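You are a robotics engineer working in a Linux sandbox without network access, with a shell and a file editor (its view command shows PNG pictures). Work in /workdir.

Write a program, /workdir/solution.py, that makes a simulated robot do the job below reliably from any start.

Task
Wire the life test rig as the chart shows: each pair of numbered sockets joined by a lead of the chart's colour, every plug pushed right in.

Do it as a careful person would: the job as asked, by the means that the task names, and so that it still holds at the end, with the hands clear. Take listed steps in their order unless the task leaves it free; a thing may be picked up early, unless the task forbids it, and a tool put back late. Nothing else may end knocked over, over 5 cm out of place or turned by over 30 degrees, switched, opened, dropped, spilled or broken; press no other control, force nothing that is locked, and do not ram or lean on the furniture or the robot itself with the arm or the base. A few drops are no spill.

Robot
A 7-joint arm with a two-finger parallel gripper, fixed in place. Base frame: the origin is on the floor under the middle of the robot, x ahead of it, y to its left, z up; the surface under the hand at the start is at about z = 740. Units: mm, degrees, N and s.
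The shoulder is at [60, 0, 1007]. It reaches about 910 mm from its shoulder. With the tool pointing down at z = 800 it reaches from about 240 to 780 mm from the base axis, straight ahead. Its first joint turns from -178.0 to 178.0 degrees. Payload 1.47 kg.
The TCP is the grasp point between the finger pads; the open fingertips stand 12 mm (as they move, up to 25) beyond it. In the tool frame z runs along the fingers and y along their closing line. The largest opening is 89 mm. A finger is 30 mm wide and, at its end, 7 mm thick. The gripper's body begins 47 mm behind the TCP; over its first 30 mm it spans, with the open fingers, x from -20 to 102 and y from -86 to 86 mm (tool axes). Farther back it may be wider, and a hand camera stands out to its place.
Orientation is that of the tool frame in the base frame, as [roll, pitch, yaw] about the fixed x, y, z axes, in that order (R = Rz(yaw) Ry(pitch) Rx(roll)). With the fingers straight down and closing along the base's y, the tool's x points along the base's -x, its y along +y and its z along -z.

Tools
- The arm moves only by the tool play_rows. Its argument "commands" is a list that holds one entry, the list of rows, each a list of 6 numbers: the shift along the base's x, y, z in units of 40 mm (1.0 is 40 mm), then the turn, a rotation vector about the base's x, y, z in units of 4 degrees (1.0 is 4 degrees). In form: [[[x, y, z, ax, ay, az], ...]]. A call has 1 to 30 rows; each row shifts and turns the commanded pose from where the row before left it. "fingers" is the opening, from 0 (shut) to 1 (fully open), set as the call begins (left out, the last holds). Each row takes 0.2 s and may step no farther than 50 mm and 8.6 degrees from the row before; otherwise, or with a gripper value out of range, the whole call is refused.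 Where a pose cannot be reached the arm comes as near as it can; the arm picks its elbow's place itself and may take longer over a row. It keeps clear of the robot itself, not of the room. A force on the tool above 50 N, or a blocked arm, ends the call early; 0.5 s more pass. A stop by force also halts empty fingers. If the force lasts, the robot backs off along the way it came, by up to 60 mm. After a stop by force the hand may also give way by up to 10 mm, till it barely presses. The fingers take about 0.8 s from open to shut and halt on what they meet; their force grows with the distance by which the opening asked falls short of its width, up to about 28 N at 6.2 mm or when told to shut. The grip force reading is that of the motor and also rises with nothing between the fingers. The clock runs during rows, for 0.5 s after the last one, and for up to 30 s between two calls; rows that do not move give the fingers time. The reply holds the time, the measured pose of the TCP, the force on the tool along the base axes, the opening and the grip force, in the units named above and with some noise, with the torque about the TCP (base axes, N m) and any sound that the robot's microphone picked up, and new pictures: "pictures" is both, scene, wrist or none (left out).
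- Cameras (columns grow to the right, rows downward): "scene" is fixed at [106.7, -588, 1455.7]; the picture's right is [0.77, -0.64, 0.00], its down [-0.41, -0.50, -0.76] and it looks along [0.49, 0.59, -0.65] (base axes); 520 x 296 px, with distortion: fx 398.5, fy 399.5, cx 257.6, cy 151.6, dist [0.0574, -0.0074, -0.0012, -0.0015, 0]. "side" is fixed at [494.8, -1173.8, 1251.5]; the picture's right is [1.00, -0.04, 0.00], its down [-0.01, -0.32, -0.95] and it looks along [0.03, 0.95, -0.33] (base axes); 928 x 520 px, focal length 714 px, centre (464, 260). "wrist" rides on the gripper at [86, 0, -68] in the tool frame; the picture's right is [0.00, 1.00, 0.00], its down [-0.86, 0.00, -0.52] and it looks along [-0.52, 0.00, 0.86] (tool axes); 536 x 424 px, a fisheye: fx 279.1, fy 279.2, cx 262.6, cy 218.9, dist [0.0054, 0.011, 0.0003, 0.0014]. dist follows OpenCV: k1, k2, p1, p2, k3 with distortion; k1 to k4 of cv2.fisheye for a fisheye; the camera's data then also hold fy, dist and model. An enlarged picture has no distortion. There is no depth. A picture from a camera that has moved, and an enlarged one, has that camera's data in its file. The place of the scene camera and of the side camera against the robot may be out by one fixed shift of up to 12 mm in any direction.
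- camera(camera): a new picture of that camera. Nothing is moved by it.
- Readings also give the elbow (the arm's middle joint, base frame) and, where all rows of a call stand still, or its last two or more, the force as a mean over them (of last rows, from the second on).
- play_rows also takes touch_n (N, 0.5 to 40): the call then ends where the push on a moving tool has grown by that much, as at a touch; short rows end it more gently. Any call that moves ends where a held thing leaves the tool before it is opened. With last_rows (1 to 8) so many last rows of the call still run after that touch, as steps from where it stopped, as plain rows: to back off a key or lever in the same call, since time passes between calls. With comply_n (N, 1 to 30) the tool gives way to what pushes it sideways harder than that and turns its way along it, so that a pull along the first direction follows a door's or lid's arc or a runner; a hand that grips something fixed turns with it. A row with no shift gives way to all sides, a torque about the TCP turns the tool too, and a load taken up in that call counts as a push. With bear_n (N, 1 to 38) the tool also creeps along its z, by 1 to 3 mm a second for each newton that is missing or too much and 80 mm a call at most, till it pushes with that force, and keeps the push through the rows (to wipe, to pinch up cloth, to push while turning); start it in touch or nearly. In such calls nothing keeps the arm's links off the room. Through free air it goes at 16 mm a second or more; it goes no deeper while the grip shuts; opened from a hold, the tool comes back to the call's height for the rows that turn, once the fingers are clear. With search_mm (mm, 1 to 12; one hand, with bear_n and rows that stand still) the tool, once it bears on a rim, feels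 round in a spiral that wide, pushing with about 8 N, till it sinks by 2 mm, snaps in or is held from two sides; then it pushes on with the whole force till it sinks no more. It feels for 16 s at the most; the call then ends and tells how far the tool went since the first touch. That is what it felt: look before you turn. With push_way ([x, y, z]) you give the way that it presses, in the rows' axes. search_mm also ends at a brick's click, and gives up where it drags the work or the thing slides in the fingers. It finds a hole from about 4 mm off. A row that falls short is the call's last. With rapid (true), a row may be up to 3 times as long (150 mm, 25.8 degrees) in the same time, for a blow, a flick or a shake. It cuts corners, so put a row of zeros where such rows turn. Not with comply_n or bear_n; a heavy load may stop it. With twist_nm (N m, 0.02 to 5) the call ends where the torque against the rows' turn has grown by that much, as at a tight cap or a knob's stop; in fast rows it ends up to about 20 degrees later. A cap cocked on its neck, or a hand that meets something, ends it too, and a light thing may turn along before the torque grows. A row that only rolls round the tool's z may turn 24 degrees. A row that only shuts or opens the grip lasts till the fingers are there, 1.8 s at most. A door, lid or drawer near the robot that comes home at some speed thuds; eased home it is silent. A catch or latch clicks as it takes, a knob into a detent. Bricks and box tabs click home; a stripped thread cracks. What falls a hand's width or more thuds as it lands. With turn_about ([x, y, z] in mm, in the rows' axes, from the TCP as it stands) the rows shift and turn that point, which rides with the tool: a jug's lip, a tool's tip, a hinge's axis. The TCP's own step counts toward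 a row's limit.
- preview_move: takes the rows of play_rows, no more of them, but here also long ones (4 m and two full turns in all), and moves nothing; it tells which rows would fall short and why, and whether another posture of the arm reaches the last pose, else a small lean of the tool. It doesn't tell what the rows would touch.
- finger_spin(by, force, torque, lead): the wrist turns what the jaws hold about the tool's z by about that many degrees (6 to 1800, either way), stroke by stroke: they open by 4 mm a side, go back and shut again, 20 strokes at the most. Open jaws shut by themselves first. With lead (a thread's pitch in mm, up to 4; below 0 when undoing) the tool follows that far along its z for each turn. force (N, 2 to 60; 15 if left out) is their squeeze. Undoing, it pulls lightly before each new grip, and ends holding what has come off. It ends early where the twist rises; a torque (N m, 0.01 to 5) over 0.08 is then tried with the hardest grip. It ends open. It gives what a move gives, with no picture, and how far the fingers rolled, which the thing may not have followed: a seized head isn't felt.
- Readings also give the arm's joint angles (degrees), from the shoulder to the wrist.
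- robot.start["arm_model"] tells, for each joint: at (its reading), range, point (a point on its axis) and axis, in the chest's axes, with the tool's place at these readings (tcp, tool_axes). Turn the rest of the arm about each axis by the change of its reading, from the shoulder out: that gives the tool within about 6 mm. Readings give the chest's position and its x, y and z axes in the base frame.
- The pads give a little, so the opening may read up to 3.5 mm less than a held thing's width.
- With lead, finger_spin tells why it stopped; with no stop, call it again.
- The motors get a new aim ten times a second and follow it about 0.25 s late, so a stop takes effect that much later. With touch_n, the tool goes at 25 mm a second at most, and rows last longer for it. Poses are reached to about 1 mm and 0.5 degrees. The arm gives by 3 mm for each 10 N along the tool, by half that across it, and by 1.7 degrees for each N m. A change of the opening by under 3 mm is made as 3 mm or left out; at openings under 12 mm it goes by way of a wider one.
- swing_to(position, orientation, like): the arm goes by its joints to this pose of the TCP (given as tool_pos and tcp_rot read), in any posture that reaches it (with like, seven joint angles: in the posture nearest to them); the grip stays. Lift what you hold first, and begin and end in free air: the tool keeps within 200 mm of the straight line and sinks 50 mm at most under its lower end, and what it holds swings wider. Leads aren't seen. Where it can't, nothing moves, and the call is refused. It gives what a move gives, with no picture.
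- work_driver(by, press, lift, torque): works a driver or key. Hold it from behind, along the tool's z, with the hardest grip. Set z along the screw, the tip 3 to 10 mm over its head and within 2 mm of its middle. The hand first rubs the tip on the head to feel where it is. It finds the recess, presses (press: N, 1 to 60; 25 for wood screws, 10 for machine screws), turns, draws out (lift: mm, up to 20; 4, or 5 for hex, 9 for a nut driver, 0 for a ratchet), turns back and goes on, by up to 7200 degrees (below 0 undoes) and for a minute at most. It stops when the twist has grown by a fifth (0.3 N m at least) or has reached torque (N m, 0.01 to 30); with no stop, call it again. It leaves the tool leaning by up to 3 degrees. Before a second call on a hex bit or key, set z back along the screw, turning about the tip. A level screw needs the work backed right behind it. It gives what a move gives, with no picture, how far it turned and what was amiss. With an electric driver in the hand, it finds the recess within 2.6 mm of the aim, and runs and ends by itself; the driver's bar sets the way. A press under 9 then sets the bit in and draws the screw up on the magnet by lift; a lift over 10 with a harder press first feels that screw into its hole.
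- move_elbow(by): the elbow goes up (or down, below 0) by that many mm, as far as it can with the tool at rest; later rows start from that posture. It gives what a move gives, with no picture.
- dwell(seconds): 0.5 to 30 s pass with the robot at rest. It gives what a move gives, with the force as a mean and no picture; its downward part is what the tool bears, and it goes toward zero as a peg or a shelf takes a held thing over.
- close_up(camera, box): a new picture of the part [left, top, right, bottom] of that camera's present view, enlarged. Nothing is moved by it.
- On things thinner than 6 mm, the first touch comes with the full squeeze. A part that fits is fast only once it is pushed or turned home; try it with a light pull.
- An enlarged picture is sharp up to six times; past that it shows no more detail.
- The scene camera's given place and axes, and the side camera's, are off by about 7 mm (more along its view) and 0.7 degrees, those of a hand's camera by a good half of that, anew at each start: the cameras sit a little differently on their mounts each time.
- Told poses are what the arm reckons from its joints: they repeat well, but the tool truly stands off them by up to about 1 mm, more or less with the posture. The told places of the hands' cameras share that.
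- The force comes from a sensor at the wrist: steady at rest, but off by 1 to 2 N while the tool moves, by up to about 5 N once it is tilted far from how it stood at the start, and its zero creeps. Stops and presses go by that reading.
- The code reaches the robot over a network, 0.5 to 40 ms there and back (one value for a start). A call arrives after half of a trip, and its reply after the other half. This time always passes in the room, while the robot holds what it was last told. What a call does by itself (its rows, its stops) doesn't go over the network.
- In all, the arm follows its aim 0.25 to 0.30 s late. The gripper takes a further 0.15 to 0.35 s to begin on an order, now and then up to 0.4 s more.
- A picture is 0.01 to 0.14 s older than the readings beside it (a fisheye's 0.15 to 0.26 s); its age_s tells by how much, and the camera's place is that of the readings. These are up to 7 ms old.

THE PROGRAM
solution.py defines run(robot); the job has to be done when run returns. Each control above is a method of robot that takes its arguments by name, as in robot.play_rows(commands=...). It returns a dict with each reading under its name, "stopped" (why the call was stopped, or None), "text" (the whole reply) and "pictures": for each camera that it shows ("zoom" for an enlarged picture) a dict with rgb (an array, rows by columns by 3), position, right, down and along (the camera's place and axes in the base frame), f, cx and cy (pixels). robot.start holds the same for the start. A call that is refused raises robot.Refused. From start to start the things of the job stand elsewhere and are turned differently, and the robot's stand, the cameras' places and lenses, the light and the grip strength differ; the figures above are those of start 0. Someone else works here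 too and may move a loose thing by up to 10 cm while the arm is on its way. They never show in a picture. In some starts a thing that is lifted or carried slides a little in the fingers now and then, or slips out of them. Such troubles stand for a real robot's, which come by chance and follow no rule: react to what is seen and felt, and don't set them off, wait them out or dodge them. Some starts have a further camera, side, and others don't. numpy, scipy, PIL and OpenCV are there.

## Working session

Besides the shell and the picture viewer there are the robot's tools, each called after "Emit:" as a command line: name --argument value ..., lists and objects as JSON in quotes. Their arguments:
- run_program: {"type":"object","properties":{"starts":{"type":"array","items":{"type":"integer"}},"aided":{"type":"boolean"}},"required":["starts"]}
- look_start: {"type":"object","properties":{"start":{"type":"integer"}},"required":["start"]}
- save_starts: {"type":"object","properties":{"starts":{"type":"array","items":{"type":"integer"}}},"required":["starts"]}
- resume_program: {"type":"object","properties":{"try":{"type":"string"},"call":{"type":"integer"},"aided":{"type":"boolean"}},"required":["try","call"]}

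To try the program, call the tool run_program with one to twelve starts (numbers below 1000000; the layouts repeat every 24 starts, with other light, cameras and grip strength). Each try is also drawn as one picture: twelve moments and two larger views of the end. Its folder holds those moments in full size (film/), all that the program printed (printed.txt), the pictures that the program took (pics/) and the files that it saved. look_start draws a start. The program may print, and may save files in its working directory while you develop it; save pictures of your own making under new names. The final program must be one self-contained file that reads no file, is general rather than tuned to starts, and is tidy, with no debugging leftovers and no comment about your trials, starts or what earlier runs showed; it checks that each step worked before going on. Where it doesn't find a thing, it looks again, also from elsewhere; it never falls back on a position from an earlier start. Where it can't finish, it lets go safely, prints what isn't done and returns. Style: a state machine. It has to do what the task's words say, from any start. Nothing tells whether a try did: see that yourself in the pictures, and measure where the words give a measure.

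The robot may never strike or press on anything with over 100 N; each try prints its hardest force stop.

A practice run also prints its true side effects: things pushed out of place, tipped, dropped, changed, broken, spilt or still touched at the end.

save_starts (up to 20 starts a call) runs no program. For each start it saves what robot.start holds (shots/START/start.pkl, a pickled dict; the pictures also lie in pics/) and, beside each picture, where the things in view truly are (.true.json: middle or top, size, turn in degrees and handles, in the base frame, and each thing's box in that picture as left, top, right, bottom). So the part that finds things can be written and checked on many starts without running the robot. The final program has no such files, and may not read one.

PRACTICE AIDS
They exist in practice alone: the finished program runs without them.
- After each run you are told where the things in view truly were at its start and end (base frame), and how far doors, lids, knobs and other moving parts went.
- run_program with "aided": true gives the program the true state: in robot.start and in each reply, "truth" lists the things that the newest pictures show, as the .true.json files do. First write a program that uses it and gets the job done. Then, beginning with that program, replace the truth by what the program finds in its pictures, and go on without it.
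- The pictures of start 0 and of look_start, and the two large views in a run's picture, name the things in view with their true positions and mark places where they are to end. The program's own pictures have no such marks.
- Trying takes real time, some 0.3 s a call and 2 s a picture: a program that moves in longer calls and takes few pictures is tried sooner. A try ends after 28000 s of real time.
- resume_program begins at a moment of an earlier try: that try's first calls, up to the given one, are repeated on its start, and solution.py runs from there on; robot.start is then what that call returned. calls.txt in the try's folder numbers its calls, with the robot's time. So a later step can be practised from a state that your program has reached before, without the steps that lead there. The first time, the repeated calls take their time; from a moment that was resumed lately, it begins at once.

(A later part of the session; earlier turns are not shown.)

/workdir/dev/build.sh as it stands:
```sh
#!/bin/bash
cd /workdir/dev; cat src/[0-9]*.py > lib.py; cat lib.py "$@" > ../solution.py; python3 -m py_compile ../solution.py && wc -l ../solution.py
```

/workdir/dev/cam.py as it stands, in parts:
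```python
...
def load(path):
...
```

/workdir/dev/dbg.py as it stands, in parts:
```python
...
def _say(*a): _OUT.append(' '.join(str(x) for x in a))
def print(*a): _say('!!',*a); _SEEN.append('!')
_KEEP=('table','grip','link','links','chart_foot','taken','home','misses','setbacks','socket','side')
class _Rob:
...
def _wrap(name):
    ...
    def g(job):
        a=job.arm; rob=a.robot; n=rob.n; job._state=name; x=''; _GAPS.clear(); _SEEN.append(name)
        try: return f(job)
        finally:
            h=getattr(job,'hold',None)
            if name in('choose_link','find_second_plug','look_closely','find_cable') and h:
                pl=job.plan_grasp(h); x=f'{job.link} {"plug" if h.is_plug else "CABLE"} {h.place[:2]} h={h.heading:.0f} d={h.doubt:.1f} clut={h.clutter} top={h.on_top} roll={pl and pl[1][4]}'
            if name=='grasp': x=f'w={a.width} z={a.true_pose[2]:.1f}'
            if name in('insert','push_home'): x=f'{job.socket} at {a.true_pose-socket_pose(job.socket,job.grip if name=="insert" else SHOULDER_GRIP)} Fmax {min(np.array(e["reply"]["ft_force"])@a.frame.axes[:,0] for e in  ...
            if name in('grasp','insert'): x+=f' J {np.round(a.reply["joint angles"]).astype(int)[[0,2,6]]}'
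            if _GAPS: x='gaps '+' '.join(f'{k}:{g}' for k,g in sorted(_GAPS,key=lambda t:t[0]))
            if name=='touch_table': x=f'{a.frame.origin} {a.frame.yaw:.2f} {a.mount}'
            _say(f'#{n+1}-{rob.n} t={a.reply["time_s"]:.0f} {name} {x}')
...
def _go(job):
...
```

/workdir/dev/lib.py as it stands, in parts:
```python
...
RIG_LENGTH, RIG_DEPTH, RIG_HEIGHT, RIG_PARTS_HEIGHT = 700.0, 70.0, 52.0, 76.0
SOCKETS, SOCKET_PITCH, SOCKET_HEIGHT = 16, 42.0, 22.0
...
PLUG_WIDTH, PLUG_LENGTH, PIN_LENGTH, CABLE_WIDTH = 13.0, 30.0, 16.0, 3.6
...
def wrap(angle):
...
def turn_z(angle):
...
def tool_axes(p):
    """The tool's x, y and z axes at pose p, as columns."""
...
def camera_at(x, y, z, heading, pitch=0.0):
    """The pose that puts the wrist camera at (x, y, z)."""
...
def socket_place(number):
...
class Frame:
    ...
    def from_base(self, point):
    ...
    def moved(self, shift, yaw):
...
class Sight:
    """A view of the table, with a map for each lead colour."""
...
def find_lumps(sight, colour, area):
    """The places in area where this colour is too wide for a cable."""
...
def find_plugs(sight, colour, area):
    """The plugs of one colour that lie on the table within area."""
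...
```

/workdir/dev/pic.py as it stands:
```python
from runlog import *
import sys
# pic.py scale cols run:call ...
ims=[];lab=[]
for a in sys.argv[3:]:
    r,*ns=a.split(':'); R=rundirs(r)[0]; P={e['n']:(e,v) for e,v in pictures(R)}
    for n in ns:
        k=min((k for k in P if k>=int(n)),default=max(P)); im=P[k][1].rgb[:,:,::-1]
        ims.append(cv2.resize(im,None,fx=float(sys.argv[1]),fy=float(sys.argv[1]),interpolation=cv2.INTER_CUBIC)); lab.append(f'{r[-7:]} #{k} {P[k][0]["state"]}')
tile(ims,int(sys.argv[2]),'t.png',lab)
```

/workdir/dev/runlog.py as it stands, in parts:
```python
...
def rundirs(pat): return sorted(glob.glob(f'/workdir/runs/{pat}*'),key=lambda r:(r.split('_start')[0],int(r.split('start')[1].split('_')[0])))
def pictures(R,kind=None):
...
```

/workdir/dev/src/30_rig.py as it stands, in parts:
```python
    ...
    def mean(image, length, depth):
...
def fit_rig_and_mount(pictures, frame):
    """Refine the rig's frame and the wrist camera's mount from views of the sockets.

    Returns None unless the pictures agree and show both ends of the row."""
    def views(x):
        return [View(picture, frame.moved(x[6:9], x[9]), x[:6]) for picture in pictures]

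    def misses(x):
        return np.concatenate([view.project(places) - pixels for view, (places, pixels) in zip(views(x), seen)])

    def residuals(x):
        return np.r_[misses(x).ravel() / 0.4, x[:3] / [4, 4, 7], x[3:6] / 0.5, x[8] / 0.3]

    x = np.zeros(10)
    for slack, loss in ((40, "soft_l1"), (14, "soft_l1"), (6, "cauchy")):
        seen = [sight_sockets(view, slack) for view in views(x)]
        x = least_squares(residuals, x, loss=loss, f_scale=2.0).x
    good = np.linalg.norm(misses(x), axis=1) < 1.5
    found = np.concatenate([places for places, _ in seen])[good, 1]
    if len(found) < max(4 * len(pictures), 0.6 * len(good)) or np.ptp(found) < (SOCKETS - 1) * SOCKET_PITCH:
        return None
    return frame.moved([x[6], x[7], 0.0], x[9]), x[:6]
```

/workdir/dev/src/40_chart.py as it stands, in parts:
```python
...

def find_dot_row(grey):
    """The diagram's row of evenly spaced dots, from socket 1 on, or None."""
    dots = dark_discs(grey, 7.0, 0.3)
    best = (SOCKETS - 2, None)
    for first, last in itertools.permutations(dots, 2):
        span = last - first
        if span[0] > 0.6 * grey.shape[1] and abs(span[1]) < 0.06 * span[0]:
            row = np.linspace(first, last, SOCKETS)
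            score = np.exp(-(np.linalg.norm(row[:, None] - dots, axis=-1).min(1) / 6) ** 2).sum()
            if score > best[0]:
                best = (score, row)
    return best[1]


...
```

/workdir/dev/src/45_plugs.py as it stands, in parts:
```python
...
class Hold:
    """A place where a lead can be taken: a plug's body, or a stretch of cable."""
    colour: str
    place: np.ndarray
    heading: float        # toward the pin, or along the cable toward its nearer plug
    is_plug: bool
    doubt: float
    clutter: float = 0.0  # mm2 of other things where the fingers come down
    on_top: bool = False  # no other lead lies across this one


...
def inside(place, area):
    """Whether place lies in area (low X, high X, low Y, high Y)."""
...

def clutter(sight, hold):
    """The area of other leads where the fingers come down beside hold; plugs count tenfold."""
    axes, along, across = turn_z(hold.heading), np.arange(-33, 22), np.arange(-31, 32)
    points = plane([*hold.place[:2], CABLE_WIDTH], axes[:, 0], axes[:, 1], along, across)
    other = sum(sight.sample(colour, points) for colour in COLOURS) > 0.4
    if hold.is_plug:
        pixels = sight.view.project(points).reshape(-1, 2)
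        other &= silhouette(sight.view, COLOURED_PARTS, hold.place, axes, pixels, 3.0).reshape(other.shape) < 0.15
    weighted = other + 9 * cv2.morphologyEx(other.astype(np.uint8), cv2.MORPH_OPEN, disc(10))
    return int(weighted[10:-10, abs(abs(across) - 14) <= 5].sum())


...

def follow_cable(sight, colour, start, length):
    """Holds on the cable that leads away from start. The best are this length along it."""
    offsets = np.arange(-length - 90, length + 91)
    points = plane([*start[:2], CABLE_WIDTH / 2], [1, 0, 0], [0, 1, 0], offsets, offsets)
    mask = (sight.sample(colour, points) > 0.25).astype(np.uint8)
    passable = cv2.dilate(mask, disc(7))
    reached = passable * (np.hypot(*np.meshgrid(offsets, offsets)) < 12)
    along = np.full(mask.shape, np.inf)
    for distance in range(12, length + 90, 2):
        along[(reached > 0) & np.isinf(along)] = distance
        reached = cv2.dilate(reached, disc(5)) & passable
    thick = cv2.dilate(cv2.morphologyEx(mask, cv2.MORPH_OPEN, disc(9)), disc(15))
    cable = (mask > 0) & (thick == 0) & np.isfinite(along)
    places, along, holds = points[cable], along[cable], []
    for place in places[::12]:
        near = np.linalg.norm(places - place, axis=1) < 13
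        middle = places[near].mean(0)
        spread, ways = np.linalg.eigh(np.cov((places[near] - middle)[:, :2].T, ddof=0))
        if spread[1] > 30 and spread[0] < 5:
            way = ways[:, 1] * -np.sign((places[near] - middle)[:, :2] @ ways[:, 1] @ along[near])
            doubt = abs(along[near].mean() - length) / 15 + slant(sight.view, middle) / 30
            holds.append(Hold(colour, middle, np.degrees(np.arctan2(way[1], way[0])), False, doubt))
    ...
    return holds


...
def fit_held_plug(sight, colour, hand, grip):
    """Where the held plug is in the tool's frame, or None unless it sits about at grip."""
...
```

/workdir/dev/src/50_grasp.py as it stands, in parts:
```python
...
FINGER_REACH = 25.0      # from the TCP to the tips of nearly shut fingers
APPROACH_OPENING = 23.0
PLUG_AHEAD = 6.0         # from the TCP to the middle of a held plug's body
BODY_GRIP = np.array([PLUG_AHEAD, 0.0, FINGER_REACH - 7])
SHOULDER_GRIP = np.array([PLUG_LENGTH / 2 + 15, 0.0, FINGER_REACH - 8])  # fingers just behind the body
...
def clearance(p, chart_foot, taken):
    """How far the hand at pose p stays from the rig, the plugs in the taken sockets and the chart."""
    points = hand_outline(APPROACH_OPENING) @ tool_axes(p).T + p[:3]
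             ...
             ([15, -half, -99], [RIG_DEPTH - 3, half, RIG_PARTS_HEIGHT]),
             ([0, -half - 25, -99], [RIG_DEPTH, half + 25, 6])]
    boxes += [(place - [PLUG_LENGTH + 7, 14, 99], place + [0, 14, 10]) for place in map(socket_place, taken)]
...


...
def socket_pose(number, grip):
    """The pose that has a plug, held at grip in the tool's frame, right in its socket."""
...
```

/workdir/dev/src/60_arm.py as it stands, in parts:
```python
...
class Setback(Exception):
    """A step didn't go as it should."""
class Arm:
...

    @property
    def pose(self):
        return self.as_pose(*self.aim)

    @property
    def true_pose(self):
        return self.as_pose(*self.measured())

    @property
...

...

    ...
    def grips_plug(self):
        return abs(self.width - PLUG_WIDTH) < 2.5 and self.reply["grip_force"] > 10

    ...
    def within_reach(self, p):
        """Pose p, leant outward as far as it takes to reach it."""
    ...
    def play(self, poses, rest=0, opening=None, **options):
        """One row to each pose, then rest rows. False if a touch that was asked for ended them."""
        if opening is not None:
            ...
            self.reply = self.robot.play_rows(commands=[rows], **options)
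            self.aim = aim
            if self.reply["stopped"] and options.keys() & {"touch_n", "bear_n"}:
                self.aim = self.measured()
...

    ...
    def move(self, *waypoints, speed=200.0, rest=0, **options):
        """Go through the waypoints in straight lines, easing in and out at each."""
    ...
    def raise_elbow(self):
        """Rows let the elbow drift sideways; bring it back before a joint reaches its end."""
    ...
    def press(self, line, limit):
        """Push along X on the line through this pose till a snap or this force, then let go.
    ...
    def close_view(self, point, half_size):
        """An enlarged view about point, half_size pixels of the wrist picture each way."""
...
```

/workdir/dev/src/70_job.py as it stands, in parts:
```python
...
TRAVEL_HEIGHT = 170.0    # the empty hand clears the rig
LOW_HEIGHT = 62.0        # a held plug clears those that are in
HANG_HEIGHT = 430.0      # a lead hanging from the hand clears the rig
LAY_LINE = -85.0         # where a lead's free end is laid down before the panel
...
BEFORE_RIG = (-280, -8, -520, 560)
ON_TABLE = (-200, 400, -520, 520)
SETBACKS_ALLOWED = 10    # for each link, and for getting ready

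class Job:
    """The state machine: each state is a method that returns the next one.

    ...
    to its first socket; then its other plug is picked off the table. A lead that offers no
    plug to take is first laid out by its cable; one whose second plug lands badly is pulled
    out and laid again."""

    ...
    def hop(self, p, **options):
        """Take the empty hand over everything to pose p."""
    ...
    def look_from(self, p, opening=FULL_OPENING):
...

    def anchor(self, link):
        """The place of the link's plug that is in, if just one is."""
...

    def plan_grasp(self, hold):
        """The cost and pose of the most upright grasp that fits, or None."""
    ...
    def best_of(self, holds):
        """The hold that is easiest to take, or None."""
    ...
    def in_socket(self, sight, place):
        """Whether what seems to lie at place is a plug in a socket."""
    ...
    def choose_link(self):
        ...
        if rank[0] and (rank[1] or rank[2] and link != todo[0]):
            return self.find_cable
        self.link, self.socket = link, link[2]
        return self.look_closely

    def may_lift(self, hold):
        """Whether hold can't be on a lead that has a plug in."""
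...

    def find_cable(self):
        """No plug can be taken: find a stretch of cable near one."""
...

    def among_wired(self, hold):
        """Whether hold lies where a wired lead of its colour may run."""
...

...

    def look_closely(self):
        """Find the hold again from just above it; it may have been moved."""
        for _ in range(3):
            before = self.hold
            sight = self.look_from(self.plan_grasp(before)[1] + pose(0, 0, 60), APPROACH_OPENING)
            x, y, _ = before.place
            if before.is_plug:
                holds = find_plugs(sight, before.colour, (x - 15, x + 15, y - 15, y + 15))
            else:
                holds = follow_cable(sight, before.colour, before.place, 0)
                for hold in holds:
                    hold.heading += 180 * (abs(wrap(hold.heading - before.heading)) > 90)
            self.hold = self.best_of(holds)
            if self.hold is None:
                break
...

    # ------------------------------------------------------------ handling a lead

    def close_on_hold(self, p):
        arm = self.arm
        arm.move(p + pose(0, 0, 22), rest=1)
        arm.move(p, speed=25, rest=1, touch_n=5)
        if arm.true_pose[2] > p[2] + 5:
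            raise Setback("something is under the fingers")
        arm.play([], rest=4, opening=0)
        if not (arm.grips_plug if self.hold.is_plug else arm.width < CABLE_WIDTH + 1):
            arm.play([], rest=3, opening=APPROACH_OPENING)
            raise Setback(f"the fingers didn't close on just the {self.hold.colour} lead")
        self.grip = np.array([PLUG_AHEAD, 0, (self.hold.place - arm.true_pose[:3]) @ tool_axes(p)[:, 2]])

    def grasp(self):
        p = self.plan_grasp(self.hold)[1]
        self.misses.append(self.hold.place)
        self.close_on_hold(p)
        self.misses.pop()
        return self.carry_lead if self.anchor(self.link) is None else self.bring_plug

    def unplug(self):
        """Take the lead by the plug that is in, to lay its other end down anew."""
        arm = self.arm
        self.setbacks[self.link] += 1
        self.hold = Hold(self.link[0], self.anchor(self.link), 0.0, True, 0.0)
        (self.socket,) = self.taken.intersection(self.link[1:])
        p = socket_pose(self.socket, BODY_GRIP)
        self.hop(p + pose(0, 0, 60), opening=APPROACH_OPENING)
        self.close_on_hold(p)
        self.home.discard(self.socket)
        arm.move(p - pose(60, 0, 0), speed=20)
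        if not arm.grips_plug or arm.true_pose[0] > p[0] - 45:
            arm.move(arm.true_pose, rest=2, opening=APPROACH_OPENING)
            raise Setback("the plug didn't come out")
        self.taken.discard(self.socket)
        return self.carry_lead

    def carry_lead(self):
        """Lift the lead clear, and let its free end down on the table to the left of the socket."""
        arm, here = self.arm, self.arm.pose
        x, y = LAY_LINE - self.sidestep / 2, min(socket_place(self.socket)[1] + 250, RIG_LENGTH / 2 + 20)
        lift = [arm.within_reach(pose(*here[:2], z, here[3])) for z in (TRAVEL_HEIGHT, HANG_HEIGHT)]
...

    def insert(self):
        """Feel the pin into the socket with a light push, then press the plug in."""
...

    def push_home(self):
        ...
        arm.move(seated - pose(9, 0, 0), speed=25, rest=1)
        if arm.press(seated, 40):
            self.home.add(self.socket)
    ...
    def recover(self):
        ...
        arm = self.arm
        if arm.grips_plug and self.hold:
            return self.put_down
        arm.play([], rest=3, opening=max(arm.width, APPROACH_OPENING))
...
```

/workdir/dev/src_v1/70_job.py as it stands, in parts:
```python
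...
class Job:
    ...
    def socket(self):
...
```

View /workdir/dev/t.png

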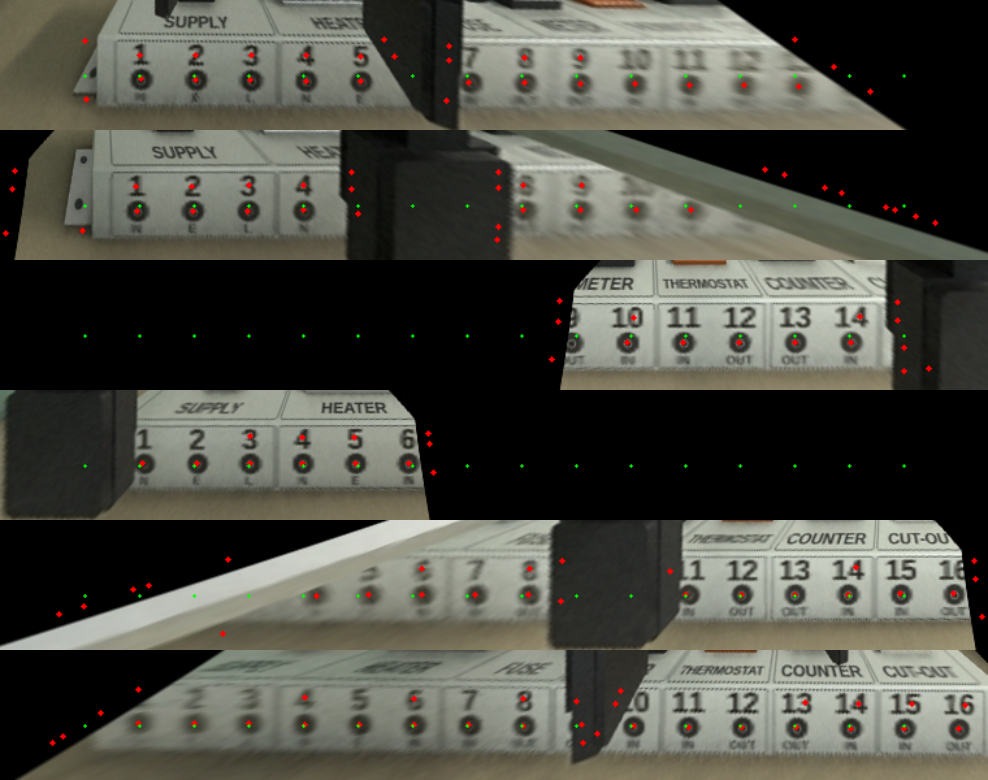

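```bash
cd /workdir/dev && cat > d13.py <<'E'
from runlog import *
import sys
R=rundirs(sys.argv[1])[0]; col=sys.argv[2]
for e,v in pictures(R,'wrist'):
    if e['n'] in map(int,sys.argv[3:]):
        s=Sight(v,e['job']['table']); A=(-200,400,-100,420)
        print(e['n'],e['state'],v.place,'lumps',[p[:2] for p in find_lumps(s,col,A)],[(p.place[:2],round(p.heading),round(p.doubt,2),p.clutter,p.on_top) for p in find_plugs(s,col,A)])
E
python3 d13.py 023_start7 blue 425 428 443 446 461 464 482 501 519 545 564; python3 pic.py 1 3 023_start7:372:464:482:501:519:533; grep choose_link ../runs/023_start7/trace.txt | cut -c1-120 | head -8
```

```text
425 choose_link [188.31 200.27 300.17] lumps [array([129., 106.]), array([147., 104.]), array([169., 127.])] []
428 look_closely [163.1  101.38 154.53] lumps [array([123., 105.]), array([148., 104.])] [(array([122.24, 104.44]), -148, np.float64(1.44), 1543, False)]
443 choose_link [162.61 226.67 300.07] lumps [array([132., 106.]), array([146., 104.])] []
446 look_closely [135.87  81.14 154.93] lumps [array([125., 106.]), array([149., 104.]), array([202., 156.])] [(array([123.08, 105.17]), -148, np.float64(1.07), 1404, False)]
461 choose_link [203.1  186.84 299.87] lumps [array([127., 106.]), array([148., 103.]), array([177., 127.])] [(array([122.39, 103.9 ]), -144, np.float64(1.81), 1618, False)]
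464 look_closely [153.95 110.27 154.03] lumps [array([126., 106.]), array([150., 103.]), array([181., 138.]), array([221., 189.]), array([238., 207.])] [(array([151.2 , 103.74]), -131, np.float64(0.76), 911, np.True_), (array([124.83, 105.79]), -147, np.float64(0.99), 1522, np.True_)]
482 look_closely [132.73  83.25 153.72] lumps [array([124., 106.]), array([151., 105.]), array([181., 136.])] [(array([123.  , 105.15]), -148, np.float64(0.85), 1214, np.True_), (array([152.13, 105.24]), -131, np.float64(1.28), 908, np.True_)]
501 look_closely [165.26 107.31 154.62] lumps [array([123., 105.]), array([150., 105.]), array([179., 136.]), array([237., 195.])] [(array([121.9 , 104.48]), -147, np.float64(1.2), 1317, np.True_), (array([151.63, 105.08]), -131, np.float64(1.32), 828, np.True_)]
519 look_closely [131.4  109.95 155.03] lumps [array([124., 105.]), array([152., 105.])] [(array([123.16, 104.34]), -145, np.float64(0.72), 1149, np.True_), (array([152.11, 104.66]), -130, np.float64(0.81), 910, np.True_)]
545 look_closely [-131.47  143.76  154.13] lumps [array([-118.,  274.]), array([-90., 216.])] [(array([-118.26,  273.13]), -125, np.float64(1.81), 61, False)]
564 look_closely [-161.99  208.87  157.24] lumps [array([-117.,  274.]), array([-89., 213.])] [(array([-117.51,  273.57]), -126, np.float64(1.43), 32, np.False_), (array([-89.7 , 212.19]), -137, np.float64(1.7), 108, np.False_)]
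#32-37 t=66 choose_link ('yellow', 14, 16) plug [ 267.8 -245.3] h=117 d=1.3 clut=0 top=True roll=0.0
#83-89 t=170 choose_link ('red', 12, 15) plug [ 156.3 -119.3] h=88 d=0.7 clut=0 top=True roll=0.0
#140-146 t=272 choose_link ('yellow', 10, 13) plug [181.9 -40.1] h=88 d=1.3 clut=0 top=True roll=0.0
#196-202 t=375 choose_link ('red', 8, 11) plug [ 172.5 -290.4] h=70 d=0.7 clut=0 top=True roll=0.0
#249-255 t=480 choose_link ('yellow', 6, 9) plug [110.5 335.9] h=-74 d=1.5 clut=0 top=True roll=-14.0
#307-313 t=582 choose_link ('red', 3, 7) plug [184.2 253.7] h=-96 d=0.5 clut=0 top=True roll=0.0
#364-369 t=692 choose_link ('green', 2, 5) plug [198.4  65. ] h=-76 d=0.9 clut=0 top=False roll=0.0
#419-425 t=793 choose_link 
```

View /workdir/dev/t.png

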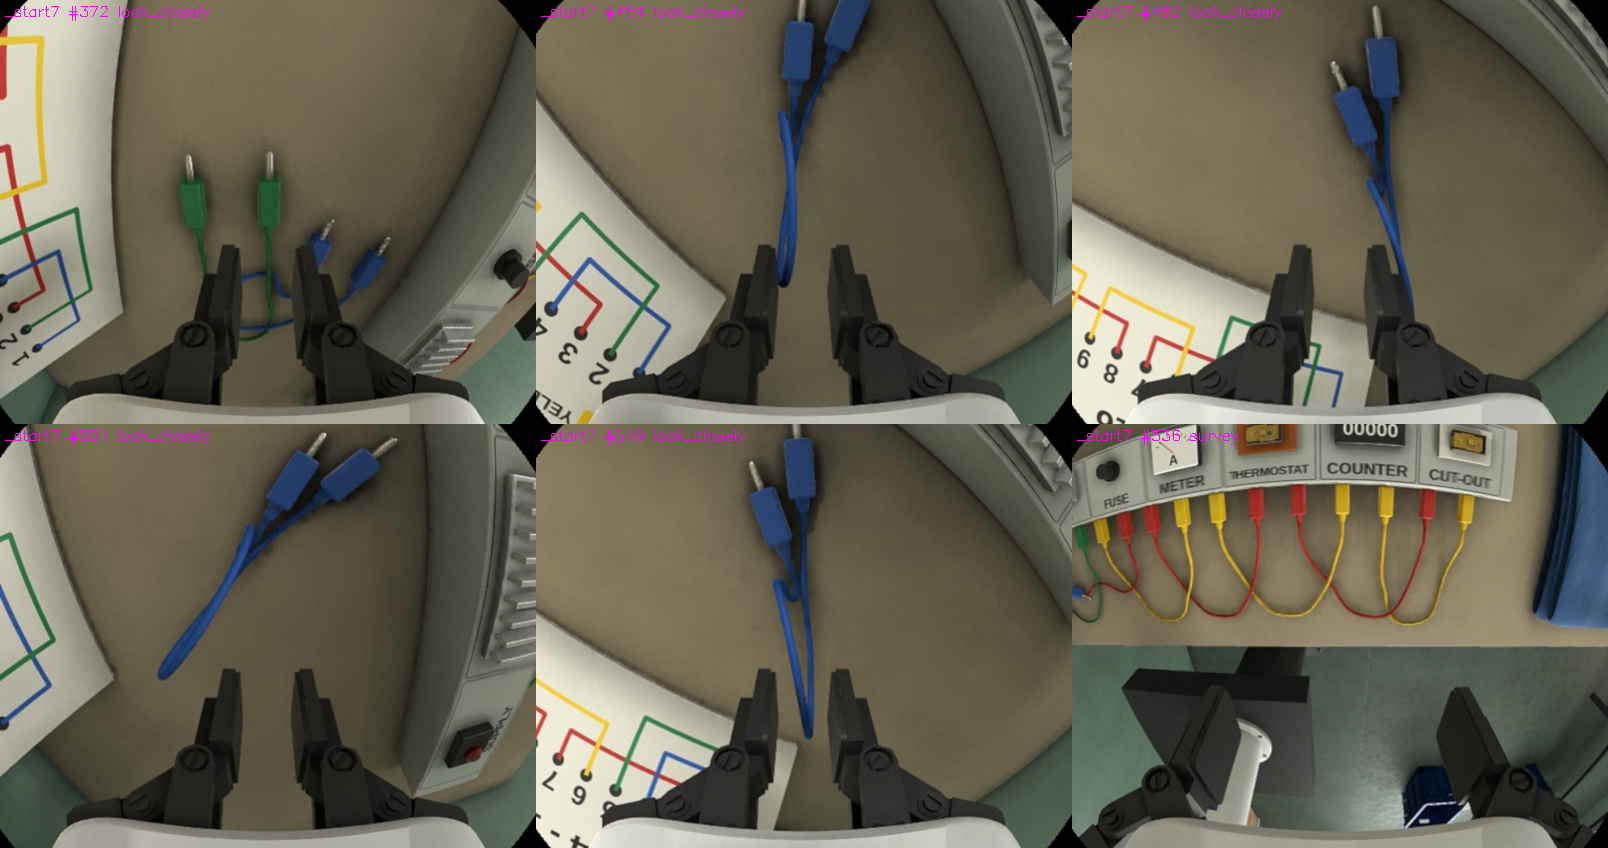

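```bash
cd /workdir/dev && cp -r src src_v3 && python3 - <<'E'
def sub(f,a,b):
    s=open(f).read(); assert s.count(a)==1,(f,a,s.count(a)); open(f,'w').write(s.replace(a,b))
def between(f,a,b,new):
    s=open(f).read(); i=s.index(a); j=s.index(b,i); open(f,'w').write(s[:i]+new+s[j:])
sub('src/30_rig.py','''    found = np.concatenate([places for places, _ in seen])[good, 1]
    if len(found) < max(4 * len(pictures), 0.6 * len(good)) or np.ptp(found) < (SOCKETS - 1) * SOCKET_PITCH:''',
'''    found = np.sort(np.concatenate([places for places, _ in seen])[good, 1])
    if len(found) < max(4 * len(pictures), 0.6 * len(good)) or found[-2] - found[1] < (SOCKETS - 1) * SOCKET_PITCH:''')
sub('src/30_rig.py','agree and show both ends of the row.','agree and show each end of the row twice.')
P='src/45_plugs.py'
sub(P,'''    """A place where a lead can be taken: a plug's body, or a stretch of cable."""''','''    """A place where a lead can be taken: a plug's body or, just to move it, a nose or a cable."""''')
sub(P,'''def follow_cable(''','''def nose_hold(sight, plug):
    """A hold on the front of a plug, for when something lies beside the rest of it."""
    hold = Hold(plug.colour, plug.place + turn_z(plug.heading) @ [24, 0, 0], plug.heading, False, plug.doubt)
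    hold.clutter = clutter(sight, hold)
    return hold


def follow_cable(''')
sub(P,'doubt = abs(along[near].mean() - length) / 15 + slant','doubt = 2 + abs(along[near].mean() - length) / 15 + slant')
sub(P,'''def clutter(''','''def area_about(place, reach):
    return place[0] - reach, place[0] + reach, place[1] - reach, place[1] + reach


def clutter(''')
A='src/60_arm.py'
sub(A,'abs(self.width - PLUG_WIDTH) < 2.5','abs(self.width - PLUG_WIDTH) < 1.8')
sub(A,'''            self.aim = aim
            if self.reply["stopped"] and options.keys() & {"touch_n", "bear_n"}:''','''            self.aim = aim
            if self.reply["stopped"] and ("touch_n" in options or not poses):''')
sub(A,'''"""One row to each pose, then rest rows. False if a touch that was asked for ended them."""''','''"""One row to each pose, then rest rows. False if they were ended at rest or by a touch."""''')
sub('src/50_grasp.py','''             ([0, -half - 25, -99], [RIG_DEPTH, half + 25, 6])]''','''             ([0, -half - 25, -99], [RIG_DEPTH, half + 25, 6]),
             ([-999, half + ROOM_BEYOND_RIG, -99], [999, 999, 999])]''')
sub('src/50_grasp.py','''APPROACH_OPENING = 23.0
''','''APPROACH_OPENING = 23.0
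ROOM_BEYOND_RIG = 160.0  # toward the wall at its left end
''')
sub('src/50_grasp.py','stays from the rig, the plugs in the taken sockets and the chart.','stays from the rig, its plugs, the wall and the chart.')
J='src/70_job.py'
sub(J,'''    plug to take is first laid out by its cable; one whose second plug lands badly is pulled
    out and laid again."""''','''    plug to take is first laid out by any hold near one; a lead whose second plug lands badly
    is pulled out and laid again."""''')
sub(J,'''ON_TABLE = (-200, 400, -520, 520)
''','''ON_RIG = (-8, RIG_DEPTH + 5, -520, 520)
''')
sub(J,'''            return self.find_cable
        self.link, self.socket = link, link[2]''','''            return self.find_other_hold
        self.link, self.socket = link, link[2]''')
between(J,'    def find_cable(','    def among_wired','''    def find_other_hold(self):
        """No plug seems free: look from nearer, for a plug, its nose or the cable behind it."""
        colour, self.socket, visited = self.link[0], self.link[2], []
        lumps = [place for sight, area in self.sights + [(sight, ON_RIG) for sight, _ in self.sights]
                 for place in find_lumps(sight, colour, area)
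                 if not self.in_socket(sight, place) and not on_chart(place, self.chart_foot)]
        for lump in lumps:
            if any(inside(lump, area) for area in visited):
                continue
            visited.append(area_about(lump, 60))
            sight = self.look_from(camera_at(lump[0], lump[1] + self.sidestep, 220, 0))
            plugs = [plug for plug in find_plugs(sight, colour, visited[-1]) if not self.in_socket(sight, plug.place)]
            others = [nose_hold(sight, plug) for plug in plugs]
            others += [hold for place in find_lumps(sight, colour, visited[-1]) if not self.in_socket(sight, place)
                       for hold in follow_cable(sight, colour, place, 50) if not self.among_wired(hold)]
            for holds, state in ((plugs, self.look_closely), (others, self.grasp)):
                self.hold = self.best_of([hold for hold in holds if self.may_lift(hold)])
                if self.hold:
                    return state
        raise Setback(f"no {colour} lead is seen that can be taken")

''')
between(J,'    def look_closely(','    # ------------------------------------------------------------ handling a lead','''    def look_closely(self):
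        """Find the plug again from just above it; it may have been moved."""
        for _ in range(3):
            before = self.hold
            sight = self.look_from(self.plan_grasp(before)[1] + pose(0, 0, 60), APPROACH_OPENING)
            self.hold = self.best_of(find_plugs(sight, before.colour, area_about(before.place, 15)))
            if self.hold is None:
                break
            if abs(wrap(self.hold.heading - before.heading)) < 25:
                return self.grasp
        self.misses.append(before.place)
        raise Setback(f"the {before.colour} plug can't be taken where it was seen")

''')
between(J,'    def close_on_hold(','    def insert(','''    def close_on_hold(self, p):
        arm = self.arm
        arm.move(p + pose(0, 0, 22), rest=1)
        arm.move(p, speed=25, rest=1, touch_n=5)
        if arm.true_pose[2] > p[2] + 5:
            raise Setback("something is under the fingers")
        arm.play([], rest=4, opening=0)
        if not self.holding:
            raise Setback(f"the fingers didn't close on just the {self.hold.colour} lead")
        self.grip = np.array([PLUG_AHEAD, 0, (self.hold.place - arm.true_pose[:3]) @ tool_axes(p)[:, 2]])

    def grasp(self):
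        p = self.rest_pose = self.plan_grasp(self.hold)[1]
        self.misses.append(self.hold.place)
        if not self.hold.is_plug:
            self.hop(p + pose(0, 0, 60), opening=APPROACH_OPENING)
        self.close_on_hold(p)
        return self.carry_lead if self.anchor(self.link) is None else self.bring_plug

    def unplug(self):
        """Take the lead by the plug that is in, to lay its other end down anew."""
        arm = self.arm
        self.setbacks[self.link] += 1
        self.hold = Hold(self.link[0], self.anchor(self.link), 0.0, True, 0.0)
        (self.socket,) = self.taken.intersection(self.link[1:])
        p = socket_pose(self.socket, BODY_GRIP)
        self.hop(p + pose(0, 0, 60), opening=APPROACH_OPENING)
        self.close_on_hold(p)
        self.home.discard(self.socket)
        arm.move(p - pose(60, 0, 0), speed=20)
        if not self.holding or arm.true_pose[0] > p[0] - 50:
            arm.move(arm.true_pose)
            raise Setback("the plug didn't come out")
        self.taken.discard(self.socket)
        self.rest_pose = pose(LAY_LINE, p[1], FINGER_REACH)
        return self.carry_lead

    def carry_lead(self):
        """Lift the lead clear, and let its free end down on the table to the left of the socket."""
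        arm, here = self.arm, self.arm.pose
        x, y = LAY_LINE - self.sidestep / 2, min(socket_place(self.socket)[1] + 275, RIG_LENGTH / 2 + 35)
        lift = [arm.within_reach(pose(*here[:2], z, here[3])) for z in (TRAVEL_HEIGHT, HANG_HEIGHT)]
        if not arm.move(here + pose(0, 0, 30), *lift, speed=130, touch_n=10):
            raise Setback("the lead has caught on something or left the fingers")
        arm.move(arm.within_reach(pose(x, y, HANG_HEIGHT, -90)), speed=130)
        self.rest_pose = pose(x, y - 165, FINGER_REACH, -90)
        arm.raise_elbow()
        arm.play([], rest=3)
        descent = (((0, 335), (65, 275), (165, 190), (255, 110), (295, 80)) if self.hold.is_plug
                   else ((0, 355), (15, 290), (50, 160), (135, 70)))
        arm.move(*(arm.within_reach(pose(x, y - along, z, -90)) for along, z in descent), speed=130)
        self.misses.clear()
        return self.bring_plug if self.hold.is_plug else self.put_down

    def bring_plug(self):
        """Come to the socket from well before it, so that the cable's slack bows away from the panel."""
        arm, y = self.arm, socket_place(self.socket)[1]
        arm.move(pose(*arm.pose[:2], max(arm.pose[2], LOW_HEIGHT), *arm.pose[3:]),
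                 pose(-125, y, LOW_HEIGHT), pose(-55, y, LOW_HEIGHT), speed=120, rest=2)
        hand = arm.true_pose
        view = arm.close_view(hand[:3] + tool_axes(hand) @ [PLUG_AHEAD + 6, 0, 20], 75)
        self.grip = fit_held_plug(Sight(view, self.table), self.link[0], hand, self.grip)
        if self.grip is None or not self.holding:
            raise Setback("the plug has slid in the fingers")
        return self.insert

    def put_down(self):
        """Lay what is held on the table, to be taken anew."""
        arm, here, spot = self.arm, self.arm.pose, self.rest_pose + pose(0, 0, 4)
        self.hold = None
        self.setbacks[self.link] += 1
        arm.move(*(arm.within_reach(pose(*q[:2], max(here[2], LOW_HEIGHT), *q[3:])) for q in (here, spot)),
                 spot + pose(0, 0, 25), speed=120)
        arm.move(spot, speed=25, touch_n=4)
        arm.play([], rest=3, opening=APPROACH_OPENING)
        return self.survey

''')
sub(J,'''        if arm.press(seated, 40):''','''        if arm.press(seated, 40) or abs(arm.true_pose[0] - seated[0]) < 1.5:''')
sub(J,'''        if arm.grips_plug and self.hold:
''','''        if self.holding and self.socket not in self.taken:
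''')
sub(J,'''    def anchor(self, link):''','''    @property
    def holding(self):
        arm = self.arm
        if self.hold is None or arm.reply["grip_force"] < 10:
            return False
        return (PLUG_WIDTH - 1.8 if self.hold.is_plug else 1.2) < arm.width < PLUG_WIDTH + 1.8

    def anchor(self, link):''')
between(A,'''    @property
    def grips_plug''','''    @property
    def heard_snap''','')
s=open('dbg.py').read().replace('find_cable','find_other_hold').replace("'socket','side')","'socket','side','rest_pose')").replace("pl=job.plan_grasp(h);","pl=job.plan_grasp(h) if name!='unplug' else None;"); open('dbg.py','w').write(s)
sub('src/40_chart.py','''def find_dot_row(''','''def on_chart(place, foot):
    """Whether what seems to lie at place on the table may be a mark on the chart."""
    behind = place[0] - np.interp(place[1], foot[:, 1], foot[:, 0])
    return behind > 0 and foot[0, 1] - behind < place[1] < foot[1, 1] + behind


def find_dot_row(''')
E
cat > t_drop.py <<'E'

# ======== practice harness: drops, hidden grip errors and forced unplugging
import random as _rnd
_RG=_rnd.Random()
class _Dropper:
    def __init__(s,r): s._r=r; s.start=r.start; s.Refused=r.Refused; s.job=None
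    def __getattr__(s,k): return getattr(s._r,k)
    def play_rows(s,commands,**kw):
        j=s.job; rows=commands[0]
        if getattr(j,'_state','') in('carry_lead','bring_plug') and len(rows)>4 and _RG.random()<len(rows)*(0.004 if j._state=='bring_plug' else 0.007):
            k=_RG.randrange(2,len(rows)); r=s._r.play_rows(commands=[rows[:k]],**kw)
            s._r.play_rows(commands=[[[0]*6]*2],fingers=0.3); r=s._r.play_rows(commands=[[[0]*6]*3],fingers=0)
            _say('   DROP at',j.arm.frame.from_base(r['tool_pos'])); _SEEN.append('drop')
            return dict(r,stopped='stopped in row 1: the held thing left the tool')
        return s._r.play_rows(commands=commands,**kw)
_close=Job.close_on_hold
def _close2(job,p):
    if job._state=='grasp' and job.hold.is_plug and _RG.random()<0.15:
        kind=_RG.choice('xzp'); q=p.copy()
        if kind=='x': q[:3]+=tool_axes(p)[:,0]*_RG.choice([-7,-4,4,7])
        if kind=='z': q[2]+=_RG.choice([3,5,7])
        if kind=='p': a=_RG.choice([-14,-7,7,14]); q[5]+=a; q[2]+=abs(a)*0.25; q[:3]+=(tool_axes(p)-tool_axes(q))@[6,0,19]*[1,1,0]
        _say('   BADGRIP',kind,q-p); _close(job,q); job.grip=np.array([6,0,19.5])
    else: _close(job,p)
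Job.close_on_hold=_close2
_fsp=Job.find_second_plug
def find_second_plug(job): return job.unplug if _RG.random()<0.1 else _fsp(job)
Job.find_second_plug=find_second_plug
def run(robot):
    _RG.seed(str(robot.start['tool_pos'])+str(robot.start['pictures']['wrist']['rgb'].sum()))
    d=_Dropper(robot); rob=_Rob(d); job=Job(rob); rob.job=d.job=job; _go(job)
E
./build.sh dbg.py t_drop.py; grep -h "find_second_plug ('blue\|find_second_plug ('green" ../runs/02[13]*/trace.txt | sed 's/.*(.\(.\).*plug \(.*\) d=.*/\1 \2/' | sort | tr '\n' ';'; python3 - <<'E'
import pickle
for e in pickle.load(open('/workdir/runs/023_start7/calls.pkl','rb')):
    if 521<e['n']<529: print(e['n'],e['reply']['width'],e['reply']['grip_force'])
E
```

```text
1320 ../solution.py
b [-101.4  414.3] h=138;b [-103.   418.3] h=118;b [-103.4  416.9] h=113;b [-104.1  419.2] h=118;b [-104.3  419.2] h=118;b [-106.8  341. ] h=158;b [-108.3  416.1] h=120;b [-108.4  415.8] h=121;b [-108.5  415.3] h=123;b [-109.8  411.4] h=101;b [-110.7  414.3] h=130;b [-124.7  326.3] h=31;b [-78.8 365.5] h=49;b [-88.2 407.4] h=141;b [-93.  344.9] h=156;b [-93.  410.6] h=121;b [-99.1 347.4] h=35;g [-82.5 348.2] h=61;g [-82.6 348.5] h=60;g [-82.9 348.1] h=61;g [-83.  352.3] h=62;g [-84.1 354.6] h=61;g [-85.  347.7] h=61;g [-87.2 351.5] h=63;g [-88.1 341.4] h=56;g [-88.5 346.7] h=62;g [-89.  306.5] h=62;g [-89.1 353.4] h=65;g [-90.6 347.7] h=63;g [-92.5 403. ] h=78;g [-93.8 356.6] h=61;g [-94.  341.3] h=81;g [-97.2 404.2] h=82;g [-97.7 226.1] h=44;522 2.3 27.0
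523 2.3 26.8
524 2.3 26.9
525 2.3 26.9
526 2.3 26.8
527 2.3 27.2
528 2.3 26.4
```

```bash
cd /workdir/dev && sed -i 's|RIG_LENGTH / 2 + 35)|RIG_LENGTH / 2 + 20)|' src/70_job.py && sed -i 's|ROOM_BEYOND_RIG = 160.0|ROOM_BEYOND_RIG = 165.0|' src/50_grasp.py && sed -i "s/('find_other_hold','unplug'/('drop','find_other_hold','unplug'/" dbg.py && ./build.sh dbg.py t_drop.py
```

```text
1320 ../solution.py
```

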